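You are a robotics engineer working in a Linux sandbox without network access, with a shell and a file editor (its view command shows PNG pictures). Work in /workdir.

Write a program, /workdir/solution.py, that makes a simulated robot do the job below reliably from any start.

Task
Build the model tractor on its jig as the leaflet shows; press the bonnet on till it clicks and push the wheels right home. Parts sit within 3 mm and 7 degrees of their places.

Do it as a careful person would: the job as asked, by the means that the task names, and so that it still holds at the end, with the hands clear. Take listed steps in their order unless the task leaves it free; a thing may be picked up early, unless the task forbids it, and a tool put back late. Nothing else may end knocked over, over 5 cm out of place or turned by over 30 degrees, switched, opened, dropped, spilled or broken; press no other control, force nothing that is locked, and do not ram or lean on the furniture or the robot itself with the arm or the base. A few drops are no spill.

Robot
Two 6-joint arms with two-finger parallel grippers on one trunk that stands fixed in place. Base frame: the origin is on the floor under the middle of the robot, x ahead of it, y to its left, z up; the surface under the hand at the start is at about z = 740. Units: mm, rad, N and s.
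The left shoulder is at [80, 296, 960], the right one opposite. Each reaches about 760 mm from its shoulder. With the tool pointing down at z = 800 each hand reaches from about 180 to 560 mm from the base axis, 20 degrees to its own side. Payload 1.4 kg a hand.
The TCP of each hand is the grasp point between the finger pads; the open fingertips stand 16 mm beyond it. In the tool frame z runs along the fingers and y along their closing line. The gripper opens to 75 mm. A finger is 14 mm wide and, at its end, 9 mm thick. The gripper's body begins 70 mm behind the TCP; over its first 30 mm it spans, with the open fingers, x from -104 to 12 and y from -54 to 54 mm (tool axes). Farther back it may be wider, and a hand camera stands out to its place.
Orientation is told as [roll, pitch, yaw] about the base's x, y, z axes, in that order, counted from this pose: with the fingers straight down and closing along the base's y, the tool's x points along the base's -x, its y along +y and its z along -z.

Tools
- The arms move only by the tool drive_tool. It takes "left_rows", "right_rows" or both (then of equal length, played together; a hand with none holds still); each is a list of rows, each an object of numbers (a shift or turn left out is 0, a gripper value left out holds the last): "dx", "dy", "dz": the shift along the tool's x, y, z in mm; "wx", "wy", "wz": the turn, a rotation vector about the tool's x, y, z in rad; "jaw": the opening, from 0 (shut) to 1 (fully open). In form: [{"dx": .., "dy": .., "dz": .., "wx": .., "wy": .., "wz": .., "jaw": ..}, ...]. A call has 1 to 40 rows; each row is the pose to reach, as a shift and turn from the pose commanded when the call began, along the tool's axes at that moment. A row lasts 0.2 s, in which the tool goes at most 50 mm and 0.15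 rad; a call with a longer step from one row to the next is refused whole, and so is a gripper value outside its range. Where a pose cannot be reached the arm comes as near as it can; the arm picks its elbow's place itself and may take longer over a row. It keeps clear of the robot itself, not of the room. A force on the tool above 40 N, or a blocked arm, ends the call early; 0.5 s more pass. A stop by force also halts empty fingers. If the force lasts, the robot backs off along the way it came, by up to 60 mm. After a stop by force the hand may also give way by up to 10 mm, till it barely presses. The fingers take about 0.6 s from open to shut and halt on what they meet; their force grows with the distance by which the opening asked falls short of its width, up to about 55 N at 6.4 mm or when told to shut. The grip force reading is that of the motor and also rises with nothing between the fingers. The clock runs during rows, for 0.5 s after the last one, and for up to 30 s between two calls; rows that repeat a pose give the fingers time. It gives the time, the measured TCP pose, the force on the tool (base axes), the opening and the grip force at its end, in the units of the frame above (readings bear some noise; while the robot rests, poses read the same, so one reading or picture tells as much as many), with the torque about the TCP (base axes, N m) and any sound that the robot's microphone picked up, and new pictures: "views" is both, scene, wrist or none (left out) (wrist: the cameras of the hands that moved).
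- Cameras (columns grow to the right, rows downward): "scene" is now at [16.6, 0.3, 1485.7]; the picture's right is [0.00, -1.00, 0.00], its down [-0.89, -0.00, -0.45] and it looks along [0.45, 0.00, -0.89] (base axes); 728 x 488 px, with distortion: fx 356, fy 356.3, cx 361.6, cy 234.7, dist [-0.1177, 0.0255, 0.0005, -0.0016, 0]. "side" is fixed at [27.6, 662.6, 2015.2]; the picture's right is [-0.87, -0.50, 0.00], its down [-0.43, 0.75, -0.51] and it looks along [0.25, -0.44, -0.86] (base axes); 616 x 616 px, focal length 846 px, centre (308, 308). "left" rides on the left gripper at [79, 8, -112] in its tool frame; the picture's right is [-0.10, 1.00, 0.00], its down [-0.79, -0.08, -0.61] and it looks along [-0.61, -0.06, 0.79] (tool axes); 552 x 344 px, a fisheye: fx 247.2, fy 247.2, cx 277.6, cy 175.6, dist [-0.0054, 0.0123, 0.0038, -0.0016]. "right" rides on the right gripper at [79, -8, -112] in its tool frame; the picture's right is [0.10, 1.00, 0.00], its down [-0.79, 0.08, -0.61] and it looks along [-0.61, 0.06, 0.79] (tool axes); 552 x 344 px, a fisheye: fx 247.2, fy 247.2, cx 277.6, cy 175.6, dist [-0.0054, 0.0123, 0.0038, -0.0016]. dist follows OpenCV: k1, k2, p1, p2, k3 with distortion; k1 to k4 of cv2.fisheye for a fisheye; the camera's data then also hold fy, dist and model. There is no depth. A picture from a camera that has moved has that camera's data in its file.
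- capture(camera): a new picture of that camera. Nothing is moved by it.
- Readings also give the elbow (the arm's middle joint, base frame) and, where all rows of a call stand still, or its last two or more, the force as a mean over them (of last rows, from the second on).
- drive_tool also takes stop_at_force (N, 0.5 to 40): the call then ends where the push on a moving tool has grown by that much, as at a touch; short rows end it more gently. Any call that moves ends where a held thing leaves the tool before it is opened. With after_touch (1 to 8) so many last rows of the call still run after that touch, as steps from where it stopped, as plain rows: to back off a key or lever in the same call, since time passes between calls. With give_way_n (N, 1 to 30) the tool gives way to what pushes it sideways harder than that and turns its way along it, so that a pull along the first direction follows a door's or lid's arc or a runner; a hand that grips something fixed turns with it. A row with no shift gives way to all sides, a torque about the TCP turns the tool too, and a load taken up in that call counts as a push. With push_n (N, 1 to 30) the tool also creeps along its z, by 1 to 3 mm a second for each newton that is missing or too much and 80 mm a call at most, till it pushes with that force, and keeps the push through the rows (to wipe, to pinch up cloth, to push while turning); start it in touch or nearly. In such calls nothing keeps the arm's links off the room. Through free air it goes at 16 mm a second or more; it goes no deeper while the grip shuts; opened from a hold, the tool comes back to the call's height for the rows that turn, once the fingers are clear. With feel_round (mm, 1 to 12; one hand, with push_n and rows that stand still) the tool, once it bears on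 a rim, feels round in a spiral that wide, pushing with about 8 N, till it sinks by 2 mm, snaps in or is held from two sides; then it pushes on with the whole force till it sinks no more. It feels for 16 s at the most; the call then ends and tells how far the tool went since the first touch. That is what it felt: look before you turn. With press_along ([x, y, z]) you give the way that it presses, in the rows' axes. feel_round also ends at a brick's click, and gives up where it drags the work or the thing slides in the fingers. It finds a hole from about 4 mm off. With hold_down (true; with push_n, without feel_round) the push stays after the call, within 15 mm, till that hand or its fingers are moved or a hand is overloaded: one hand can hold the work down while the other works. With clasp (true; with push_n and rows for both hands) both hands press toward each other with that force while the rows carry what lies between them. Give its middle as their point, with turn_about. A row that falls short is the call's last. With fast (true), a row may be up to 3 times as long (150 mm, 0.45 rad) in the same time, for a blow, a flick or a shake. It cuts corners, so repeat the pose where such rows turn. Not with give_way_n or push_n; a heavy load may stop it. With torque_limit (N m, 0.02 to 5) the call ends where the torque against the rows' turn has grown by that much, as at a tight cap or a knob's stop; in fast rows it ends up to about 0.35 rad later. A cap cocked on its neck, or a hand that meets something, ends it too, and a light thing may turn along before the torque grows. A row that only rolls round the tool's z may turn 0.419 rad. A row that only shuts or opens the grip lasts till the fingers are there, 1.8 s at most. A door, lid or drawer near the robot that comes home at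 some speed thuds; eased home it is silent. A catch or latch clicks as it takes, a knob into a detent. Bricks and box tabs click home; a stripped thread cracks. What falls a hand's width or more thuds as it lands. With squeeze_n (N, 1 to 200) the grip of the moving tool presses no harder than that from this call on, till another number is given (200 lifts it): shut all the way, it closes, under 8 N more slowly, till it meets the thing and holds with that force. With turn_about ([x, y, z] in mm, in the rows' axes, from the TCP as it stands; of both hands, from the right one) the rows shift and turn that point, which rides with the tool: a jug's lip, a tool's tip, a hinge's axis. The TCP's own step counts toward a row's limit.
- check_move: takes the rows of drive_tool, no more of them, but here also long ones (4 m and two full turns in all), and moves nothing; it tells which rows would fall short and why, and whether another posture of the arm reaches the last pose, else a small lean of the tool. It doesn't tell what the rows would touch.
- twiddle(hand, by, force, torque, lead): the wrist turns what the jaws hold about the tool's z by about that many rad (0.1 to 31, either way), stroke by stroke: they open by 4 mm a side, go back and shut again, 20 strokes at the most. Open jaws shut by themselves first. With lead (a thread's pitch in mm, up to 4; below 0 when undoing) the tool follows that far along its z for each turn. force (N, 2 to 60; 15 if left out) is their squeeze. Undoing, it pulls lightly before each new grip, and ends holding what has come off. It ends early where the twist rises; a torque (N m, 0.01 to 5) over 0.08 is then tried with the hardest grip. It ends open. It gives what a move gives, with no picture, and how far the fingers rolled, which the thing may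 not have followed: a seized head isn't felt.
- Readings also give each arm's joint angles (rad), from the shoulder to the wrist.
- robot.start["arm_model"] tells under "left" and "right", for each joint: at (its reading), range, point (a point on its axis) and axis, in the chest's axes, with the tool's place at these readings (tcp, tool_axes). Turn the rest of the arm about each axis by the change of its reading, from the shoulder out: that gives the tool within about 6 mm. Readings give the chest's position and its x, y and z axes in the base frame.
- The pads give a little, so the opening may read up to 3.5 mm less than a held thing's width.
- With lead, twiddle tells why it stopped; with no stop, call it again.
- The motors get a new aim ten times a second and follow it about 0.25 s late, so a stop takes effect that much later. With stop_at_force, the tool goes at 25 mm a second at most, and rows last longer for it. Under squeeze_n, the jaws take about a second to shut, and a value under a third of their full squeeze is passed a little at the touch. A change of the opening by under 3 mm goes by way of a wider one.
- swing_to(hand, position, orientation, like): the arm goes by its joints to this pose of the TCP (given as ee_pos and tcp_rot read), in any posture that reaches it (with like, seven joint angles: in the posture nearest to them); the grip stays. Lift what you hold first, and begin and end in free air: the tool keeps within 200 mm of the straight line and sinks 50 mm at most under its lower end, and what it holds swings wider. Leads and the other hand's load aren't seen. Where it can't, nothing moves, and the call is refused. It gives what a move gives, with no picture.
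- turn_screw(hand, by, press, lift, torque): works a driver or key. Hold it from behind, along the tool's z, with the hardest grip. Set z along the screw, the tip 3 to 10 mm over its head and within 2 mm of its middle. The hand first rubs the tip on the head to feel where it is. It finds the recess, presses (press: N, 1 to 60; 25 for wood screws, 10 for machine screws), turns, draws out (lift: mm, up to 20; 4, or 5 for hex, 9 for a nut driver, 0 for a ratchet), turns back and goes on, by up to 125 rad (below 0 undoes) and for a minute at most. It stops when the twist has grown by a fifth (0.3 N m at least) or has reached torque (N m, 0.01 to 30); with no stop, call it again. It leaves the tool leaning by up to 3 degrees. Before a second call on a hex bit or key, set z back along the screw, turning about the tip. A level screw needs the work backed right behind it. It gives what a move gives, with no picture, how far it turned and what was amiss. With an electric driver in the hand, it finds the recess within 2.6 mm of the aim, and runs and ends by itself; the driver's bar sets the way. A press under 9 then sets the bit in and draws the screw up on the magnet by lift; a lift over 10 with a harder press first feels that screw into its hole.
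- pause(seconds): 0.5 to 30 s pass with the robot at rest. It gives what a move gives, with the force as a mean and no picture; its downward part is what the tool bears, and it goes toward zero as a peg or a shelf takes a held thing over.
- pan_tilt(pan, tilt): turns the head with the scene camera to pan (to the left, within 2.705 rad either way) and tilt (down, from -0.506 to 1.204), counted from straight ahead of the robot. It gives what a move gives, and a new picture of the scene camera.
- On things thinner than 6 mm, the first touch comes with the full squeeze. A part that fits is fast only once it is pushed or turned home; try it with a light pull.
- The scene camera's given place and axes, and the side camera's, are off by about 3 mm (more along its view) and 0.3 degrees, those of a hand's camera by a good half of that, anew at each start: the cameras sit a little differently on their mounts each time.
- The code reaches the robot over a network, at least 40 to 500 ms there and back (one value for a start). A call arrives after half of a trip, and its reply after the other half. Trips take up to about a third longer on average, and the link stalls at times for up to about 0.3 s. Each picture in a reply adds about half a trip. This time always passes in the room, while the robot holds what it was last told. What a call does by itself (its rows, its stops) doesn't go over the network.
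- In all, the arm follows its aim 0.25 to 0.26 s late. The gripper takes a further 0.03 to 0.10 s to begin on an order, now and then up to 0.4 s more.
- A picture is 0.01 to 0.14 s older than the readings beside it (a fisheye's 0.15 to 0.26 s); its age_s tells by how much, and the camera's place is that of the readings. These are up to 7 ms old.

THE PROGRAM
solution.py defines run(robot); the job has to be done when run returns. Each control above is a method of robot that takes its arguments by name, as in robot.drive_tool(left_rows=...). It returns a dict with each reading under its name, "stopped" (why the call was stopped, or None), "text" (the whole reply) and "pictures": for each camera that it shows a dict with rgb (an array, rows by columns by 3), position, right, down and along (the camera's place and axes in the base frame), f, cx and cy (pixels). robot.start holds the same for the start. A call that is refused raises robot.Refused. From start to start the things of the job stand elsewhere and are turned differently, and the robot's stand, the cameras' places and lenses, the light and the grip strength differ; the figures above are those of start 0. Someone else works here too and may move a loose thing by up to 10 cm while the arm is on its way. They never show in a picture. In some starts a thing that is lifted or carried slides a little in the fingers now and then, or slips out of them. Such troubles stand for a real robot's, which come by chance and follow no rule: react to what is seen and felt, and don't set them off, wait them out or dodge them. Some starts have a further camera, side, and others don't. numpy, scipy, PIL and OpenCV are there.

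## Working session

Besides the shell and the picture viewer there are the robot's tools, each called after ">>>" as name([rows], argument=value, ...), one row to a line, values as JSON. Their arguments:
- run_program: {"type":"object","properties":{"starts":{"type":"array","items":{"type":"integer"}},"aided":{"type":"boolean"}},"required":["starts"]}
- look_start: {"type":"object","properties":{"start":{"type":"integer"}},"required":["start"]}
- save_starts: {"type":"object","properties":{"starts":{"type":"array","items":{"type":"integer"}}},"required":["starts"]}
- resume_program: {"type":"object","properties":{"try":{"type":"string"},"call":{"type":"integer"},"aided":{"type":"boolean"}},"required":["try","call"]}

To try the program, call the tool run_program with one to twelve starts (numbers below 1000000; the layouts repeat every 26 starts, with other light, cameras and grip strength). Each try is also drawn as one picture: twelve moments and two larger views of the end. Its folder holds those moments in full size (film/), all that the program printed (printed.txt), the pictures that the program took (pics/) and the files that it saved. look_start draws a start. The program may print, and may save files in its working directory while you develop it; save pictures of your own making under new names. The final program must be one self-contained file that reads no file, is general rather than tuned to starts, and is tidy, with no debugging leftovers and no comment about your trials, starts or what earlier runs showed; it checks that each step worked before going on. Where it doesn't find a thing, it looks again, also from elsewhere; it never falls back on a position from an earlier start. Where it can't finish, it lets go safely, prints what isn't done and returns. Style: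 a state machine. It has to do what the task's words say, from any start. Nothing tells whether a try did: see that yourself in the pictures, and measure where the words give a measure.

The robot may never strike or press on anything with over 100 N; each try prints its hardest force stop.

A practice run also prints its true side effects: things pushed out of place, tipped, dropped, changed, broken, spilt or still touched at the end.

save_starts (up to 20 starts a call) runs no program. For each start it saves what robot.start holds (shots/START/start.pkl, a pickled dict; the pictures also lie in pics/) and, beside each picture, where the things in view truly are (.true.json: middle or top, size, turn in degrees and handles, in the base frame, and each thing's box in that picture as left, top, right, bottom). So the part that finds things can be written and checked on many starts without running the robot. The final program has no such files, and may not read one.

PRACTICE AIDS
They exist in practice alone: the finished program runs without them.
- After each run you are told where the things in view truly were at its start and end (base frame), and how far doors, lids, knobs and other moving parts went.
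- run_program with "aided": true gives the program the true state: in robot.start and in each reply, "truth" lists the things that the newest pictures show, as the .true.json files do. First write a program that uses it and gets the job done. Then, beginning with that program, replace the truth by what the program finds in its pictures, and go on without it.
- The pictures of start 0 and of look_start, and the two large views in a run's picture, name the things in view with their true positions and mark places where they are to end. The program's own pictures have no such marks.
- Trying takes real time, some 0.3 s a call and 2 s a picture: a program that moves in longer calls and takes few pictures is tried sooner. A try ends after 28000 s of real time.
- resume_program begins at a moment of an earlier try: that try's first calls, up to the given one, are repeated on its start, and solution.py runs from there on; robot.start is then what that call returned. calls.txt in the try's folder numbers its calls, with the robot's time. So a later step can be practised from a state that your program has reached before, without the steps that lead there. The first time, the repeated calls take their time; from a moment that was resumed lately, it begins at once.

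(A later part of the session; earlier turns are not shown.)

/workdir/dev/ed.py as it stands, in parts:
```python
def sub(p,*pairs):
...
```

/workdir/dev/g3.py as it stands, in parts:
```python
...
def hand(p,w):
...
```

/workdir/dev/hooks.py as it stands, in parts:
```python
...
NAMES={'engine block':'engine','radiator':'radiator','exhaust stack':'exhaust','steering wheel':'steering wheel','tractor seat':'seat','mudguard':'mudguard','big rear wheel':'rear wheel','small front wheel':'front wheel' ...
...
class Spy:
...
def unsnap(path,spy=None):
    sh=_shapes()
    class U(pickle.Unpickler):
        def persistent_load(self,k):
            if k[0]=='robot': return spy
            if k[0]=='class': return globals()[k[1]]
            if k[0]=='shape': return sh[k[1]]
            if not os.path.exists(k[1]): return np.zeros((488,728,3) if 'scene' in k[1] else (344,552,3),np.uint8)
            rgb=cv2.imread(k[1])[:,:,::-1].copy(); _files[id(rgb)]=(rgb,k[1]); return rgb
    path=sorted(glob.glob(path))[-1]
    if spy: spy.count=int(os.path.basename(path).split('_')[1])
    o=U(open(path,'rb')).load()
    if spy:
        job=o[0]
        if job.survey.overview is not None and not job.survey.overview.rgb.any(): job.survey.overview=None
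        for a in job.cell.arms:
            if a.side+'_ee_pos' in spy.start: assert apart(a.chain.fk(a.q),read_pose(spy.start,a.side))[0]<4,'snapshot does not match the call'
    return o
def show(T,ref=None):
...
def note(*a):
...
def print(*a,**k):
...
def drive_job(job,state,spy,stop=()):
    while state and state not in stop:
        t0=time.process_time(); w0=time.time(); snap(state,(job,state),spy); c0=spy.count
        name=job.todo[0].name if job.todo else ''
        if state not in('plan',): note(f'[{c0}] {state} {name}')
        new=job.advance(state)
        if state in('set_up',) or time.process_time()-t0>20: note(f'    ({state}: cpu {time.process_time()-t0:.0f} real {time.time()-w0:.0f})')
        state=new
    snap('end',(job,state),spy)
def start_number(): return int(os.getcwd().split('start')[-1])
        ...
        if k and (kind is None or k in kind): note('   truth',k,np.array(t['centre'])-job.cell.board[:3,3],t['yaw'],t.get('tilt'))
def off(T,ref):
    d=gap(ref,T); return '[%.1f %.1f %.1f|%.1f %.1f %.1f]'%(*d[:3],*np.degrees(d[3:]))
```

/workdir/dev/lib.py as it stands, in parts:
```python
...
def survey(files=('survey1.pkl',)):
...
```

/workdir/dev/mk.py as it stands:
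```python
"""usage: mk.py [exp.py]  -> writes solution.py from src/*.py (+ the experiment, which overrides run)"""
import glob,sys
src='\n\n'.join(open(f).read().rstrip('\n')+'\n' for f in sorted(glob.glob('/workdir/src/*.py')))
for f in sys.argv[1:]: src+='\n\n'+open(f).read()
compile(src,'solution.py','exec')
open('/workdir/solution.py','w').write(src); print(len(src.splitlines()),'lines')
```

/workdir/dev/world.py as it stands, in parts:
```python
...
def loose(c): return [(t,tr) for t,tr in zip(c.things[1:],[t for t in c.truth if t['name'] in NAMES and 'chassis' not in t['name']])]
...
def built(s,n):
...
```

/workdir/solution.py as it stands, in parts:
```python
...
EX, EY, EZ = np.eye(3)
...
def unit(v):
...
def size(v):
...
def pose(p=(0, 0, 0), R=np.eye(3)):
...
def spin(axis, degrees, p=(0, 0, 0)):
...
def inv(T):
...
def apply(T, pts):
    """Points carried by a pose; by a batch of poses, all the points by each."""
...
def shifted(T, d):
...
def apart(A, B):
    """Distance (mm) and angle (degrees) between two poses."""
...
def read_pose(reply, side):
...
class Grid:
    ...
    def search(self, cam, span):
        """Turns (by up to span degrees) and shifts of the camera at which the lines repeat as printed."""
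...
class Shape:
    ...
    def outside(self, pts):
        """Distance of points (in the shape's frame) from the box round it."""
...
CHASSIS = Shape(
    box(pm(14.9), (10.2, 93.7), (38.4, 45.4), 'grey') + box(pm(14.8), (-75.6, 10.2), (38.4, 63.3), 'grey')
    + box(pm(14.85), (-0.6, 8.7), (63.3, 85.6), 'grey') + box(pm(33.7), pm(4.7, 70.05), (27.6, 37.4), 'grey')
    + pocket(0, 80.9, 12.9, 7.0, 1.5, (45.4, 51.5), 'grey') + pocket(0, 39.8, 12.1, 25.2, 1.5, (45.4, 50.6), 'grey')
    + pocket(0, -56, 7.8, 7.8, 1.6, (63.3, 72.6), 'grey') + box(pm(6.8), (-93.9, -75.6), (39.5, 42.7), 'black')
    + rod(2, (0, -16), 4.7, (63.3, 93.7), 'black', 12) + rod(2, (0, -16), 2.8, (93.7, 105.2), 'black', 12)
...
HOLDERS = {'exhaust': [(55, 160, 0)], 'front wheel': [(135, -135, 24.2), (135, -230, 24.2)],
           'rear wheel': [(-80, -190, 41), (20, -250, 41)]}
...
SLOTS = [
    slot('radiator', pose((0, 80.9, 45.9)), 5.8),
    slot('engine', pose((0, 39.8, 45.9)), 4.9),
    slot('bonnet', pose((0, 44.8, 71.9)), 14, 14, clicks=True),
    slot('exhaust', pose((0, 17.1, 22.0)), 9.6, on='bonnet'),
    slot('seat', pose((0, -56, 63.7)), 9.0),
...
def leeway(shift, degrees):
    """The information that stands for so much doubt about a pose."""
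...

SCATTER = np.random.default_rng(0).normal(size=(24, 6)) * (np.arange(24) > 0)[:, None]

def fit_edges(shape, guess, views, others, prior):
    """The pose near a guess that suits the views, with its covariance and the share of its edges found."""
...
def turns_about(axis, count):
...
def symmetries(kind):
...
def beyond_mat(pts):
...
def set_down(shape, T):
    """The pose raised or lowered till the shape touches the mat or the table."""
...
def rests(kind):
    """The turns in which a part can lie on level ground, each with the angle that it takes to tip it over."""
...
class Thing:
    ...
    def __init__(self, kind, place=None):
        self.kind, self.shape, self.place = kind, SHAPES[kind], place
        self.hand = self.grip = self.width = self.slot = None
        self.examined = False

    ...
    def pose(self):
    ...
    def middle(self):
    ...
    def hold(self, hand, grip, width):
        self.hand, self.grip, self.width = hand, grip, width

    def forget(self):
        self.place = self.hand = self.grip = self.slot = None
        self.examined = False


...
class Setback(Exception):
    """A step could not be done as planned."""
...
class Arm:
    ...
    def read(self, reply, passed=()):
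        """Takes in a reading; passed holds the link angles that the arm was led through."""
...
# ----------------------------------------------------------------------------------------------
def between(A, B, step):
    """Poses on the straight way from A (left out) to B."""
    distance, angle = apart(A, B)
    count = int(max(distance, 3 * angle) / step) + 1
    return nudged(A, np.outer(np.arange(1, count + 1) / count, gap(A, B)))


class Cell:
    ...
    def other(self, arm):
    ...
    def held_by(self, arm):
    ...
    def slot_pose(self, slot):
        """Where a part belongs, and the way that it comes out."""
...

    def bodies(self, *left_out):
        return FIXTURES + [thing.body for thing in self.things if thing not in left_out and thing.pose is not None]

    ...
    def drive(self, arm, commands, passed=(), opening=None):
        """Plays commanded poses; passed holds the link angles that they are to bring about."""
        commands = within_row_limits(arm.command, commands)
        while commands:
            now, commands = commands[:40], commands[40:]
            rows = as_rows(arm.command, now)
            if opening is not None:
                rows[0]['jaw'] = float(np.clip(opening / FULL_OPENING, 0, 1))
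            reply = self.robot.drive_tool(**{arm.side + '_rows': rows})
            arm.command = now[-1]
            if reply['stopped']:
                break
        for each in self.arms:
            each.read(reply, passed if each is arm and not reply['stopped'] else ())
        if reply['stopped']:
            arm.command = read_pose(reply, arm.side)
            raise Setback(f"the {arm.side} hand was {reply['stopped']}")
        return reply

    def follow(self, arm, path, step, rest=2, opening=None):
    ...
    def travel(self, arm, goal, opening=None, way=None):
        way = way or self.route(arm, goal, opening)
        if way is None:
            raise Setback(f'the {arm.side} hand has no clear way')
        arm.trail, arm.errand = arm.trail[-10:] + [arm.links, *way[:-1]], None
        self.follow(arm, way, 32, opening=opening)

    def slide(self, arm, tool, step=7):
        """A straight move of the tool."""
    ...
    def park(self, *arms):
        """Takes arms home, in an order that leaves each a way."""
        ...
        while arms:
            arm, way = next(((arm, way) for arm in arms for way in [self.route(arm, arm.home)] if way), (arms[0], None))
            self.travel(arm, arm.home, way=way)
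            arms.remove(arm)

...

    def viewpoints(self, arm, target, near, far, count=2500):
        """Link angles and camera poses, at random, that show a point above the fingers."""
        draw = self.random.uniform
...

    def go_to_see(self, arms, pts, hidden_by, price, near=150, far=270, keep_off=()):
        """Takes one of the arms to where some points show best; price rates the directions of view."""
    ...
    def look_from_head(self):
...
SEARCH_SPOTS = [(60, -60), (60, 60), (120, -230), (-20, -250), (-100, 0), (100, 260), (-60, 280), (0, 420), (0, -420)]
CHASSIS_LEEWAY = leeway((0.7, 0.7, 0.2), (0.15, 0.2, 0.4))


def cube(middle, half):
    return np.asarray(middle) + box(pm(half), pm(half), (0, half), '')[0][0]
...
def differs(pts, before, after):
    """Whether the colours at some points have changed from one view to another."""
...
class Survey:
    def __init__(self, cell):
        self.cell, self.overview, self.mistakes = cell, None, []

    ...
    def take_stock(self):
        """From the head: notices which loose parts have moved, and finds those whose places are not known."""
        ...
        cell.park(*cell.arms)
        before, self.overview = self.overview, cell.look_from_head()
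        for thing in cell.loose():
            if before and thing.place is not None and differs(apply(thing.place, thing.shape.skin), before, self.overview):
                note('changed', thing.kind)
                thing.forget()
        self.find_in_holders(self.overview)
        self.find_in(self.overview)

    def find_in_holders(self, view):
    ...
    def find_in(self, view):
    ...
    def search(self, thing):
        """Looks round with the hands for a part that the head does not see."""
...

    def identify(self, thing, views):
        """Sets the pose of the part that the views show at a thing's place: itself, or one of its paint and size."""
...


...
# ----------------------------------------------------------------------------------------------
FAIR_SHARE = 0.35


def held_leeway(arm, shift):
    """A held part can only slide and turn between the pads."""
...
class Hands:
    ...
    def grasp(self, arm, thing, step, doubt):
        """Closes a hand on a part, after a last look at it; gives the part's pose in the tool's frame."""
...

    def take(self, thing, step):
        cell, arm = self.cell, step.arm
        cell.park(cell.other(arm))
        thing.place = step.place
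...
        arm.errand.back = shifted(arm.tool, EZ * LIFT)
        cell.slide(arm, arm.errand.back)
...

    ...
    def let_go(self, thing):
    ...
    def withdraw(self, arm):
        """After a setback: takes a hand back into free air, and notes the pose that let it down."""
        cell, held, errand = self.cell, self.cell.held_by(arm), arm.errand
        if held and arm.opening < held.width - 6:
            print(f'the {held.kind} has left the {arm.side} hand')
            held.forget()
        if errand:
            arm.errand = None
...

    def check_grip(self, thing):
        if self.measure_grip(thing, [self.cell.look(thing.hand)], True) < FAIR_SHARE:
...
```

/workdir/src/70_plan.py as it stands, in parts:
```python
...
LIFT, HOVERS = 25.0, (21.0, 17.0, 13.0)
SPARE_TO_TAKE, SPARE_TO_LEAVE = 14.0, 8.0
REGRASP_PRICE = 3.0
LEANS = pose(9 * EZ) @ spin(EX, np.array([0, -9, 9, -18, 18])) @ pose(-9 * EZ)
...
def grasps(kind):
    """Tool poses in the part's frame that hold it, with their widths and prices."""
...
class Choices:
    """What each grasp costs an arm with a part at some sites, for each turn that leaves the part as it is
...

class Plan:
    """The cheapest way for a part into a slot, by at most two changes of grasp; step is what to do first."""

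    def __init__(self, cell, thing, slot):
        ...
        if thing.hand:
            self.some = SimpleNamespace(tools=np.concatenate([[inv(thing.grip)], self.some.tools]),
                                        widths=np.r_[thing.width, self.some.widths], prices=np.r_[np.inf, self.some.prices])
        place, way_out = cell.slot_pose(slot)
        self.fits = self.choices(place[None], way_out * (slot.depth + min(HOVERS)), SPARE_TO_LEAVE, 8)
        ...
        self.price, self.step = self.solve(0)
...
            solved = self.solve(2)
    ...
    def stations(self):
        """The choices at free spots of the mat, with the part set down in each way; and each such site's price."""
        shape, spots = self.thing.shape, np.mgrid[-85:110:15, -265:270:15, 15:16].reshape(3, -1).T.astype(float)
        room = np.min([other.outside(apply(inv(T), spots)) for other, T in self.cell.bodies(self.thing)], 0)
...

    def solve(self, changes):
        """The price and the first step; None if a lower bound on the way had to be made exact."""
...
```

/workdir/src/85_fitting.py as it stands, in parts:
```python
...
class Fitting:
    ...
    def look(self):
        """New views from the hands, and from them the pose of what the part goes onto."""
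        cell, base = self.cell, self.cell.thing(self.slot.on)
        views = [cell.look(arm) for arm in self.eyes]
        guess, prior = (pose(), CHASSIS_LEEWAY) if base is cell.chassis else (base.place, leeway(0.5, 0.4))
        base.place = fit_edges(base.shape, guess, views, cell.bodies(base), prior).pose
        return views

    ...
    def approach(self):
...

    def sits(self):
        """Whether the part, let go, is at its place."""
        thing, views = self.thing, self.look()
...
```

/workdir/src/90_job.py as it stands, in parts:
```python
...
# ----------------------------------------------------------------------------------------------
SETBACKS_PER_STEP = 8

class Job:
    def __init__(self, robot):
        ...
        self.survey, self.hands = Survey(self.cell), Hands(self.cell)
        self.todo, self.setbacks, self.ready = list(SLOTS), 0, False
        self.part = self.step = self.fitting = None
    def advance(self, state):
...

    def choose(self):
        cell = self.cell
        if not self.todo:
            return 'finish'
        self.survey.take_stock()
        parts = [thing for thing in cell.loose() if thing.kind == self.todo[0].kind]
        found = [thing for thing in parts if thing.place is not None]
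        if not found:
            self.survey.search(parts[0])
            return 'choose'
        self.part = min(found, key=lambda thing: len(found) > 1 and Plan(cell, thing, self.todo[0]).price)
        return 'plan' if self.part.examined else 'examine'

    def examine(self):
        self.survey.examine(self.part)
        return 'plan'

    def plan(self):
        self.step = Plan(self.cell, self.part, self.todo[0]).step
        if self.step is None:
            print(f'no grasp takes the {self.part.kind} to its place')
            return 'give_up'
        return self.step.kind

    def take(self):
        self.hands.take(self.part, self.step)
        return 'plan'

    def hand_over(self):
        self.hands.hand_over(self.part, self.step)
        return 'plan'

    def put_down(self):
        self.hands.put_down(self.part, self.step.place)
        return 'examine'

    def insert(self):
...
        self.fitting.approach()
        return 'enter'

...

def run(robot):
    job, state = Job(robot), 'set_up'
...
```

```bash
cd /workdir; python3 - <<'E'
exec(open('dev/ed.py').read())
s=open('src/70_plan.py').read()
a=s.index("        shape, spots = self.thing.shape, np.mgrid"); b=s.index("    def solve(self, changes):")
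s=s[:a]+"""        sites, prices = resting_sites(self.cell, self.thing, 9)
        return self.choices(sites), prices + (np.inf if self.thing.kind in HOLDERS else REGRASP_PRICE)

"""+s[b:]
s=s.replace("""        sites, prices = resting_sites(self.cell, self.thing, 9)
        return self.choices(sites), prices + (np.inf if self.thing.kind in HOLDERS else REGRASP_PRICE)
""","""        if self.thing.kind in HOLDERS:
            return self.choices(pose(1000 * EZ)[None]), np.array([np.inf])
        sites, prices = resting_sites(self.cell, self.thing, 9)
        return self.choices(sites), prices + REGRASP_PRICE
""")
s=s.replace('''class Plan:
''','''def resting_sites(cell, thing, least_steadiness):
    """Poses in which a part can be set down at free spots of the mat, and a price for each."""
    shape, spots = thing.shape, np.mgrid[-85:110:15, -265:270:15, 15:16].reshape(3, -1).T.astype(float)
    room = np.min([other.outside(apply(inv(T), spots)) for other, T in cell.bodies(thing)], 0)
    room = np.minimum(room - shape.radius, 60) * (beyond_mat(spots) < -shape.radius - 3)
    spots = [spots[np.argmax(room - size(spots[:, :2] - wish) / 6)] for wish in ((-40, 210), (-80, 0), (20, -150))]
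    sites, prices = zip(*[(pose(spot) @ T @ pose(R=R) @ pose(-shape.middle), 10 / steadiness) for spot in spots
                          for steadiness, R in rests(thing.kind) if steadiness > least_steadiness for T in turns_about(EZ, 8)])
    return set_down(shape, np.array(sites)), np.array(prices)


def grasp_held(thing):
    return SimpleNamespace(tools=inv(thing.grip)[None], widths=np.array([thing.width]), prices=np.array([np.inf]))


def easiest_take(cell, thing, way_out):
    """The step that gets a part into a hand most easily, or None."""
    some, options = grasps(thing.kind), []
    for arm in cell.arms:
        choices = Choices(cell, arm, thing, thing.place[None], some, way_out, SPARE_TO_TAKE, 3, LEANS[:1])
        choices.check(0)
        prices = choices.least[0] + some.prices
        options.append((prices.min(), choices.step('take', 0, prices.argmin())))
    price, step = min(options, key=lambda option: option[0])
    return step if np.isfinite(price) else None


def easiest_rest(cell, thing):
    """The step that sets a held part down most easily, or None."""
    sites, prices = resting_sites(cell, thing, 3)
    choices = Choices(cell, thing.hand, thing, sites, grasp_held(thing), EZ * LIFT, SPARE_TO_TAKE, 3, LEANS[:1])
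    for site in range(len(sites)):
        choices.check(site)
    prices = prices + choices.least[:, 0]
    return choices.step('put_down', prices.argmin(), 0) if np.isfinite(prices.min()) else None


class Plan:
''')
s=s.replace("""            self.some = SimpleNamespace(tools=np.concatenate([[inv(thing.grip)], self.some.tools]),
                                        widths=np.r_[thing.width, self.some.widths], prices=np.r_[np.inf, self.some.prices])
""","""            self.some = SimpleNamespace(**{key: np.concatenate([held, getattr(self.some, key)])
                                           for key, held in vars(grasp_held(thing)).items()})
""")
s=s.replace("""        for _ in range(300 if self.price > REGRASP_PRICE + 0.5 else 0):""","""        for _ in range(300 if self.price > REGRASP_PRICE + 0.5 and np.isfinite(self.entry).any() else 0):""")
open('src/70_plan.py','w').write(s)
sub('55_',("""        self.hand = self.grip = self.width = self.slot = None
""","""        self.hand = self.grip = self.width = self.slot = self.overview = None
"""),("self.hand, self.grip, self.width = hand, grip, width","self.hand, self.grip, self.width, self.overview = hand, grip, width, None"))
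sub('68_',("self.cell, self.overview, self.mistakes = cell, None, []","self.cell, self.mistakes = cell, []"),
("""        before, self.overview = self.overview, cell.look_from_head()
        for thing in cell.loose():
            if before and thing.place is not None and differs(apply(thing.place, thing.shape.skin), before, self.overview):
                note('changed', thing.kind)
                thing.forget()
        self.find_in_holders(self.overview)
        self.find_in(self.overview)
""","""        view = cell.look_from_head()
        for thing in cell.loose():
            if thing.overview and thing.place is not None and differs(apply(thing.place, thing.shape.skin), thing.overview, view):
                note('changed', thing.kind)
                thing.forget()
            thing.overview = view
        self.find_in_holders(view)
        self.find_in(view)
"""),
("""    def identify(self, thing, views):""","""    def look_over(self, pts, directions):
        \"\"\"Views of some points on the tractor, from near each of the directions.\"\"\"
        cell, views = self.cell, []
        for direction in unit(directions):
            with suppress(Setback):
                views.append(cell.look(cell.go_to_see(cell.arms, pts, [], lambda d: 6 * (1 - d @ direction), 170, 290)))
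        if not views:
            raise Setback('no hand can look at the tractor')
        cell.follow_base(cell.chassis, views)
        return views

    def seating(self, thing, slot, views):
        \"\"\"Measures a part at its slot, and tells whether it is 'home', 'near' to that or 'away'.\"\"\"
        cell = self.cell
        seat, way_out = cell.nearest_seat(slot, thing.place), cell.slot_pose(slot)[1]
        guesses = [seat, shifted(seat, way_out * 4), shifted(seat, way_out * slot.depth * 0.7)]
        guesses += [thing.place] * bool(apart(thing.place, seat)[0] < slot.depth + 8)
        fit = max((fit_edges(thing.shape, guess, views, cell.bodies(thing), leeway(1.2, 2.5)) for guess in guesses),
                  key=lambda fit: fit.share - apart(fit.pose, seat)[0] / 100)
        distance, angle = apart(fit.pose, seat)
        note('  seating', slot.name, off(fit.pose, seat), '%.2f %.0f' % (fit.share, fit.length), cell.robot.file)
        if fit.length < 12:
            return 'home'
        if fit.share < FAIR_SHARE:
            return 'away'
        thing.place = fit.pose
        return 'home' if distance < 2.2 and angle < 6.5 else 'near'

    def identify(self, thing, views):"""),
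("CHASSIS_LEEWAY = leeway((0.7, 0.7, 0.2), (0.15, 0.2, 0.4))\n",""))
sub('80_',("FAIR_SHARE = 0.35\n\n\n",""),
("""        if held and arm.opening < held.width - 6:
            print(f'the {held.kind} has left the {arm.side} hand')
            held.forget()
""","""        if held and arm.opening < held.width - 6:
            held.drop()
"""))
sub('55_',("""    def forget(self):""","""    def drop(self):
        print(f'the {self.kind} has left the {self.hand.side} hand')
        self.place, self.hand, self.examined = self.pose, None, False

    def forget(self):"""))
sub('50_',("SCATTER = np","FAIR_SHARE = 0.35\nSCATTER = np"))
sub('65_',("def between(A, B, step):","CHASSIS_LEEWAY = leeway((0.7, 0.7, 0.2), (0.15, 0.2, 0.4))\n\n\ndef between(A, B, step):"),
("""    def bodies(self, *left_out):""","""    def nearest_seat(self, slot, T):
        \"\"\"Of the poses, all alike, in which a part sits in a slot: the one that is turned least from T.\"\"\"
        seats = self.slot_pose(slot)[0] @ symmetries(slot.kind)
        return seats[apart(seats, T)[1].argmin()]

    def bodies(self, *left_out):"""),
("""            arm.command = read_pose(reply, arm.side)
""","""            arm.command = read_pose(reply, arm.side)
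            if 'left the tool' in reply['stopped'] and self.held_by(arm):
                self.held_by(arm).drop()
"""),
("""            self.travel(arm, arm.home, way=way)
""","""            if way is None:
                self.slide(arm, shifted(arm.tool, 30 * EZ))
            self.travel(arm, arm.home, way=way)
"""),
("""    def viewpoints(self, arm""","""    def follow_base(self, base, views):
        \"\"\"Measures the chassis, or a part that carries another; what is fitted goes along with the chassis.\"\"\"
        guess, prior = (pose(), CHASSIS_LEEWAY) if base is self.chassis else (base.place, leeway(0.5, 0.4))
        fit = fit_edges(base.shape, guess, views, self.bodies(base), prior)
        change = fit.pose @ inv(base.place)
        for thing in self.things:
            if thing is base or (thing.slot and base is self.chassis):
                thing.place = change @ thing.place
        return fit.share

    def viewpoints(self, arm"""))
sub('68_',("""        cell = self.cell
        fit = fit_edges(CHASSIS, pose(), cell.views, cell.bodies(cell.chassis), CHASSIS_LEEWAY)
        note('chassis', show(fit.pose), '%.2f' % fit.share)
        if fit.share < 0.35:
            raise Setback('the chassis is not on its jig')
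        cell.chassis.place = fit.pose
""","""        if self.cell.follow_base(self.cell.chassis, self.cell.views) < FAIR_SHARE:
            raise Setback('the chassis is not on its jig')
"""))
s=open('src/85_fitting.py').read()
s=s[:s.index("\n    def sits(self):")]
open('src/85_fitting.py','w').write(s)
sub('85_',("""        cell, base = self.cell, self.cell.thing(self.slot.on)
        views = [cell.look(arm) for arm in self.eyes]
        guess, prior = (pose(), CHASSIS_LEEWAY) if base is cell.chassis else (base.place, leeway(0.5, 0.4))
        base.place = fit_edges(base.shape, guess, views, cell.bodies(base), prior).pose
""","""        views = [self.cell.look(arm) for arm in self.eyes]
        self.cell.follow_base(self.cell.thing(self.slot.on), views)
"""))
s=open('src/90_job.py').read()
a=s.index("    def choose(self):"); b=s.index("def run(robot):")
s=s[:a]+'''    def choose(self):
        cell, self.clearing = self.cell, False
        if not self.todo:
            return 'inspect'
        self.survey.take_stock()
        parts = [thing for thing in cell.loose() if thing.kind == self.todo[0].kind]
        found = [thing for thing in parts if thing.place is not None]
        if not found:
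            self.survey.search(parts[0])
            return 'choose'
        self.part = min(found, key=lambda thing: len(found) > 1 and Plan(cell, thing, self.todo[0]).price)
        return 'plan' if self.part.examined else 'examine'

    def examine(self):
        self.survey.examine(self.part)
        return 'plan'

    def plan(self):
        cell, part = self.cell, self.part
        if self.clearing:
            self.step = easiest_rest(cell, part) if part.hand else easiest_take(cell, part, EZ * LIFT)
        else:
            self.step = Plan(cell, part, self.todo[0]).step
        if self.step:
            return self.step.kind
        if self.clearing:
            return 'give_up'
        self.setbacks += 1
        return 'make_room' if self.setbacks <= SETBACKS_PER_STEP else 'give_up'

    def make_room(self):
        """No grasp will do: a held part is set down to be taken anew, else a neighbour in its way is set aside."""
        cell, part = self.cell, self.part
        self.clearing = True
        if part.hand:
            return 'plan'
        neighbours = [thing for thing in cell.loose() if thing is not part and thing.place is not None]
        for thing in sorted(neighbours, key=lambda thing: size(thing.middle - part.middle))[:4]:
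            place, thing.place = thing.place, None
            helps, thing.place = Plan(cell, part, self.todo[0]).step, place
            if helps:
                self.part = thing
                return 'plan' if thing.examined else 'examine'
        for arm in cell.arms:
            arm.letdowns = []
        part.examined = False
        raise Setback(f'no grasp takes the {part.kind} to its place')

    def take(self):
        self.hands.take(self.part, self.step)
        return 'plan'

    def hand_over(self):
        self.hands.hand_over(self.part, self.step)
        return 'plan'

    def put_down(self):
        self.hands.put_down(self.part, self.step.place)
        self.survey.examine(self.part)
        return 'choose' if self.clearing else 'plan'

    def insert(self):
        self.fitting = Fitting(self.hands, self.part, self.todo[0], self.step.place)
        self.fitting.approach()
        return 'enter'

    def enter(self):
        self.fitting.enter()
        return 'push_home'

    def push_home(self):
        self.fitting.push_home()
        return 'release'

    def release(self):
        self.hands.let_go(self.part)
        if self.survey.seating(self.part, self.todo[0], self.fitting.look()) == 'home':
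            return 'tick_off'
        return 'check'

    def check(self):
        """A closer look at a part that may or may not be in its slot."""
        part, slot = self.part, self.todo[0]
        pts = cube(self.cell.slot_pose(slot)[0][:3, 3], 15)
        views = self.survey.look_over(pts, ((0.3, -0.7, -0.7), (0.3, 0.7, -0.7)))
        verdict = self.survey.seating(part, slot, views)
        if verdict == 'away':
            part.forget()
            raise Setback(f'the {part.kind} is not in its slot')
        return 'tick_off' if verdict == 'home' or self.repairs.count(slot.name) >= REPAIRS_PER_PART else 'grip_again'

    def grip_again(self):
        cell, part, slot = self.cell, self.part, self.todo[0]
        print(f'the {part.kind} is not right home')
        self.repairs.append(slot.name)
        step = easiest_take(cell, part, cell.slot_pose(slot)[1])
        if step is None:
            return 'tick_off'
        self.hands.grip(part, step)
        self.fitting = Fitting(self.hands, part, slot, cell.nearest_seat(slot, part.pose))
        return 'push_home'

    def tick_off(self):
        self.part.slot, self.part, self.setbacks = self.todo.pop(0), None, 0
        return 'choose'

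    def inspect(self):
        """Looks the whole tractor over, and sees again to a part that has come out of place."""
        views = self.survey.look_over(cube((0, 0, 30), 70), ((0.7, 0, -0.7), (0, -0.7, -0.7), (0, 0.7, -0.7)))
        self.todo = [thing.slot for thing in self.cell.things[1:] if thing.slot and self.survey.seating(thing, thing.slot, views) != 'home']
        for thing in self.cell.things[1:]:
            if thing.slot in self.todo and self.repairs.count(thing.slot.name) < REPAIRS_PER_PART:
                self.repairs.append(thing.slot.name)
                self.todo, self.part, thing.slot = [thing.slot], thing, None
                return 'check'
        return 'finish'

    def recover(self):
        cell, part = self.cell, self.part
        for arm in cell.arms:
            self.hands.withdraw(arm)
        if not self.ready:
            return 'set_up'
        if part and part.hand:
            self.clearing |= not self.hands.finds_grip(part)
            return 'plan'
        if part and part.place is not None and not part.examined:
            slot = self.todo[0]
            if apart(part.place, cell.slot_pose(slot)[0])[0] < slot.depth + 25:
                return 'check'
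            if part.overview is None:
                part.forget()
        return 'choose'

    def give_up(self):
        """Sets down what is held, where it can."""
        self.setbacks, self.todo = -np.inf, self.todo
        for arm in self.cell.arms:
            with suppress(Setback, self.cell.robot.Refused):
                self.hands.withdraw(arm)
                held = self.cell.held_by(arm)
                step = held and easiest_rest(self.cell, held)
                if step:
                    self.hands.put_down(held, step.place)
        return 'finish'

    def finish(self):
        with suppress(Setback, self.cell.robot.Refused):
            self.cell.park(*self.cell.arms)
        print('not done: ' + '; '.join(slot.name for slot in self.todo) if self.todo else 'the tractor is built')


'''+s[b:]
s=s.replace("SETBACKS_PER_STEP = 8","SETBACKS_PER_STEP, REPAIRS_PER_PART = 10, 3").replace("        self.setbacks, self.todo = -np.inf, self.todo\n","")
s=s.replace("self.todo, self.setbacks, self.ready = list(SLOTS), 0, False","self.todo, self.repairs, self.setbacks = list(SLOTS), [], 0\n        self.ready = self.clearing = False")
open('src/90_job.py','w').write(s)
sub('80_',("""    def take(self, thing, step):
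        cell, arm = self.cell, step.arm
        cell.park(cell.other(arm))
        thing.place = step.place
        thing.hold(arm, self.grasp(arm, thing, step, leeway(0.7, 1)), step.width)
""","""    def grip(self, thing, step):
        self.cell.park(self.cell.other(step.arm))
        thing.place = step.place
        thing.hold(step.arm, self.grasp(step.arm, thing, step, leeway(0.7, 1)), step.width)

    def take(self, thing, step):
        cell, arm = self.cell, step.arm
        self.grip(thing, step)
"""),
("""    def check_grip(self, thing):""","""    def finds_grip(self, thing):
        \"\"\"Looks for a held part that may have turned and slid far between the pads.\"\"\"
        arm, others = thing.hand, self.cell.bodies(thing)
        views, pads = [self.cell.look(arm)], arm.tool @ pose(9 * EZ)
        guesses = [pads @ spin(axis, angle) @ inv(pads) @ thing.pose
                   for axis, angles in ((EY, range(-30, 31, 10)), (EX, (-8, 8)), (EZ, (-8, 8))) for angle in angles]
        fit = max((fit_edges(thing.shape, guess, views, others, leeway(3, 4)) for guess in guesses), key=lambda fit: fit.share)
        note('  finds', show(fit.pose, thing.pose), '%.2f %.0f' % (fit.share, fit.length), self.cell.robot.file)
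        if fit.share > FAIR_SHARE + 0.08:
            thing.grip = inv(arm.tool) @ fit.pose
        return fit.share > FAIR_SHARE + 0.08

    def check_grip(self, thing):"""))
sub('/workdir/dev/hooks.py',("        if job.survey.overview is not None and not job.survey.overview.rgb.any(): job.survey.overview=None\n",""),
("""        new=job.advance(state)
""","""        new=job.advance(state)
        if state=='give_up' and spy.truth and len(job.todo)>1: print('SKIP',job.todo.pop(0).name); job.setbacks=0; job.part=None; new='choose'
        if state=='tick_off' and spy.truth: tell_fit(job,name)
"""),
("def off(T,ref):","""def tell_fit(job,name):
    T={}
    for t in job.cell.robot.truth: T.setdefault(NAMES.get(t['name']),[]).append(t)
    if 'chassis' in T: c=T['chassis'][0]; note('   truth chassis',c['centre'],c['yaw'],c.get('tilt'))
def off(T,ref):"""))
E
cat > dev/x.py <<'E'
def run(robot):
    spy=Spy(robot); job=Job(spy)
    drive_job(job,'set_up',spy)
    import resource; print('rss',resource.getrusage(resource.RUSAGE_SELF).ru_maxrss//1024,'cpu %.0f'%time.process_time())
E
python3 dev/mk.py dev/hooks.py dev/x.py; python3 -m pyflakes solution.py 2>/dev/null | head
cat > dev/t.py <<'E'
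exec(open('/workdir/dev/world.py').read())
c=built(18,8); w=[t for t in c.things if t.kind=='front wheel']; w.sort(key=lambda t:t.middle[1]); w[1].place=c.slot_pose(SLOTS[8])[0]; w[1].slot=SLOTS[8]
job=Job.__new__(Job); job.cell=c; job.part=w[0]; job.todo=[SLOTS[9]]; job.setbacks=0; job.clearing=False
t0=time.time(); print(job.plan(),job.make_room(),job.part.kind,job.part.middle,job.plan(),time.time()-t0)
st=job.step; th=job.part; th.hold(st.arm,inv(st.grasp),st.width); print(job.plan(),show(job.step.place),time.time()-t0)
th.hand=None; th.place=job.step.place; job.part=w[0]; job.clearing=False; print(job.plan()); w[0].place=c.slot_pose(SLOTS[9])[0]
for t in c.things:
    if t.kind=='rear wheel':
        for sl in SLOTS[10:]: t0=time.time(); print(t.middle,sl.name,Plan(c,t,sl).price,time.time()-t0)
import resource; print('rss',resource.getrusage(resource.RUSAGE_SELF).ru_maxrss//1024)
E
export OMP_NUM_THREADS=1 OPENBLAS_NUM_THREADS=1; python3 dev/t.py
```

```text
2662 lines
make_room examine rear wheel [  20. -250.   41.] take 4.1410744190216064
put_down (20.0 -160.0 41.1|90.0 0.0 0.0) 4.57727313041687
take
[ -80. -190.   41.] rear wheel, right inf 1.9259343147277832
[ -80. -190.   41.] rear wheel, left 0.48897901561126944 3.38242769241333
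[  20.  -160.    41.1] rear wheel, right 2.915647283497707 2.025700569152832
[  20.  -160.    41.1] rear wheel, left 2.44331085136647 4.341578245162964
rss 223
```

```bash
cd /workdir; ls; wc -l src/*.py solution.py; cat dev/x.py; cat dev/hooks.py
```

```text
dev
mont.py
pics
runs
shots
solution.py
src
start0
v
    16 src/00_head.py
   120 src/10_geometry.py
    92 src/20_kinematics.py
    72 src/25_calibration.py
   187 src/30_mat.py
   170 src/40_shape.py
    96 src/45_models.py
    22 src/47_slots.py
   147 src/50_sight.py
   189 src/52_search.py
    82 src/55_world.py
   152 src/60_arm.py
   272 src/65_cell.py
   178 src/68_survey.py
   294 src/70_plan.py
   136 src/80_hands.py
   115 src/85_fitting.py
   189 src/90_job.py
  2662 solution.py
  5191 total
def run(robot):
    spy=Spy(robot); job=Job(spy)
    drive_job(job,'set_up',spy)
    import resource; print('rss',resource.getrusage(resource.RUSAGE_SELF).ru_maxrss//1024,'cpu %.0f'%time.process_time())
# ---- development hooks (never in the final file) ----
import pickle, glob, os, time, json
np.set_printoptions(precision=1, suppress=True, linewidth=170)
NAMES={'engine block':'engine','radiator':'radiator','exhaust stack':'exhaust','steering wheel':'steering wheel','tractor seat':'seat','mudguard':'mudguard','big rear wheel':'rear wheel','small front wheel':'front wheel','bonnet':'bonnet','tractor chassis':'chassis'}
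CENTRE={'bonnet':(0,0,16),'seat':(0,-0.8,19),'mudguard':(7,0,20.2),'engine':(0,0,15),'radiator':(0,0,20),'steering wheel':(0,0,6),'exhaust':(0,0,26),'front wheel':(0,0,0),'rear wheel':(0,0,0),'chassis':(0,0,66)}
def from_truth(t,B):
    kind=NAMES[t['name']]; R=spin(EZ,t['yaw']+90)
    if t.get('tilt',0)>45:
        if kind in('mudguard','engine'): R=R@spin(EY,-90 if abs(t['tilt']-90)<20 or kind=='engine' else 60)
        if kind=='radiator': R=R@spin(EX,90)
        if kind=='seat': R=R@spin(EX,69)
    return kind,pose(np.array(t['centre'])-B[:3,3])@R@pose(-np.array(CENTRE[kind],float))
_files={}
class Spy:
    def __init__(self,robot,count=0): self.__dict__.update(robot=robot,count=count,start=robot.start,Refused=robot.Refused,last=robot.start,truth=robot.start.get('truth'),file=None)
    def __getattr__(self,name):
        f=getattr(self.robot,name)
        def call(**k):
            self.count+=1; r=f(**k); self.last=r
            if r.get('truth'): self.truth=r['truth']
            if name=='drive_tool':
                t=first(r['text']).strip(' |')
                if t and (t!=self.__dict__.get('said') or 'heard' in t): note('   >>',self.count,t[:300])
                self.said=t
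            for cam,p in (r.get('pictures') or {}).items():
                fs=sorted(glob.glob(f'pics/*_{cam}.png'),key=lambda f:int(f[5:].split('_')[0]))
                if fs: _files[id(p['rgb'])]=(p['rgb'],os.path.abspath(fs[-1])); self.file=fs[-1]
            for key in list(_files)[:-80]: del _files[key]
            return r
        return call
def _shapes():
    d={k:v for k,v in globals().items() if isinstance(v,Shape)}; d.update({'S'+k:v for k,v in SHAPES.items()}); d.update({'F%d'%i:f[0] for i,f in enumerate(FIXTURES)}); d.update({'slot%d'%i:s for i,s in enumerate(SLOTS)}); return d
def snap(name,obj,spy):
    ids={id(v):k for k,v in _shapes().items()}
    class P(pickle.Pickler):
        def persistent_id(self,o):
            if o is spy: return ('robot',)
            if isinstance(o,type) and globals().get(o.__name__) is o and o.__module__==Shape.__module__: return ('class',o.__name__)
            if id(o) in ids: return ('shape',ids[id(o)])
            if isinstance(o,np.ndarray) and id(o) in _files: return ('rgb',_files[id(o)][1])
    with open(f'snap_{spy.count:04d}_{name}.pkl'.replace(' ',''),'wb') as f: P(f).dump(obj)
def unsnap(path,spy=None):
    sh=_shapes()
    class U(pickle.Unpickler):
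        def persistent_load(self,k):
            if k[0]=='robot': return spy
            if k[0]=='class': return globals()[k[1]]
            if k[0]=='shape': return sh[k[1]]
            if not os.path.exists(k[1]): return np.zeros((488,728,3) if 'scene' in k[1] else (344,552,3),np.uint8)
            rgb=cv2.imread(k[1])[:,:,::-1].copy(); _files[id(rgb)]=(rgb,k[1]); return rgb
    path=sorted(glob.glob(path))[-1]
    if spy: spy.count=int(os.path.basename(path).split('_')[1])
    o=U(open(path,'rb')).load()
    if spy:
        job=o[0]
        for a in job.cell.arms:
            if a.side+'_ee_pos' in spy.start: assert apart(a.chain.fk(a.q),read_pose(spy.start,a.side))[0]<4,'snapshot does not match the call'
    return o
def show(T,ref=None):
    d=gap(np.eye(4),T if ref is None else inv(ref)@T); return '(%.1f %.1f %.1f|%.1f %.1f %.1f)'%(*d[:3],*np.degrees(d[3:]))
def first(text): return ' | '.join(l for l in text.split('\n') if not l.startswith(('left_','right_','t:','chest','head')) and 'joints allow' not in l)
_print=print
def note(*a):
    with open('log.txt','a') if 'runs/' in os.getcwd() else open('/dev/stdout','a') as f: _print(*a,file=f)
def print(*a,**k):
    _print(*a,**k)
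    if 'runs/' in os.getcwd(): note('!!',*a)
def drive_job(job,state,spy,stop=()):
    while state and state not in stop:
        t0=time.process_time(); w0=time.time(); snap(state,(job,state),spy); c0=spy.count
        name=job.todo[0].name if job.todo else ''
        if state not in('plan',): note(f'[{c0}] {state} {name}')
        new=job.advance(state)
        if state=='give_up' and spy.truth and len(job.todo)>1: print('SKIP',job.todo.pop(0).name); job.setbacks=0; job.part=None; new='choose'
        if state=='tick_off' and spy.truth: tell_fit(job,name)
        if state in('set_up',) or time.process_time()-t0>20: note(f'    ({state}: cpu {time.process_time()-t0:.0f} real {time.time()-w0:.0f})')
        state=new
    snap('end',(job,state),spy)
def start_number(): return int(os.getcwd().split('start')[-1])
def slots_named(*names): return [next(s for s in SLOTS if s.name==n) for n in names]
def tell_truth(job,kind=None):
    job.cell.robot.capture(camera='scene')
    for t in job.cell.robot.truth or []:
        k=NAMES.get(t['name'])
        if k and (kind is None or k in kind): note('   truth',k,np.array(t['centre'])-job.cell.board[:3,3],t['yaw'],t.get('tilt'))
def tell_fit(job,name):
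    T={}
    for t in job.cell.robot.truth: T.setdefault(NAMES.get(t['name']),[]).append(t)
    if 'chassis' in T: c=T['chassis'][0]; note('   truth chassis',c['centre'],c['yaw'],c.get('tilt'))
def off(T,ref):
    d=gap(ref,T); return '[%.1f %.1f %.1f|%.1f %.1f %.1f]'%(*d[:3],*np.degrees(d[3:]))
```

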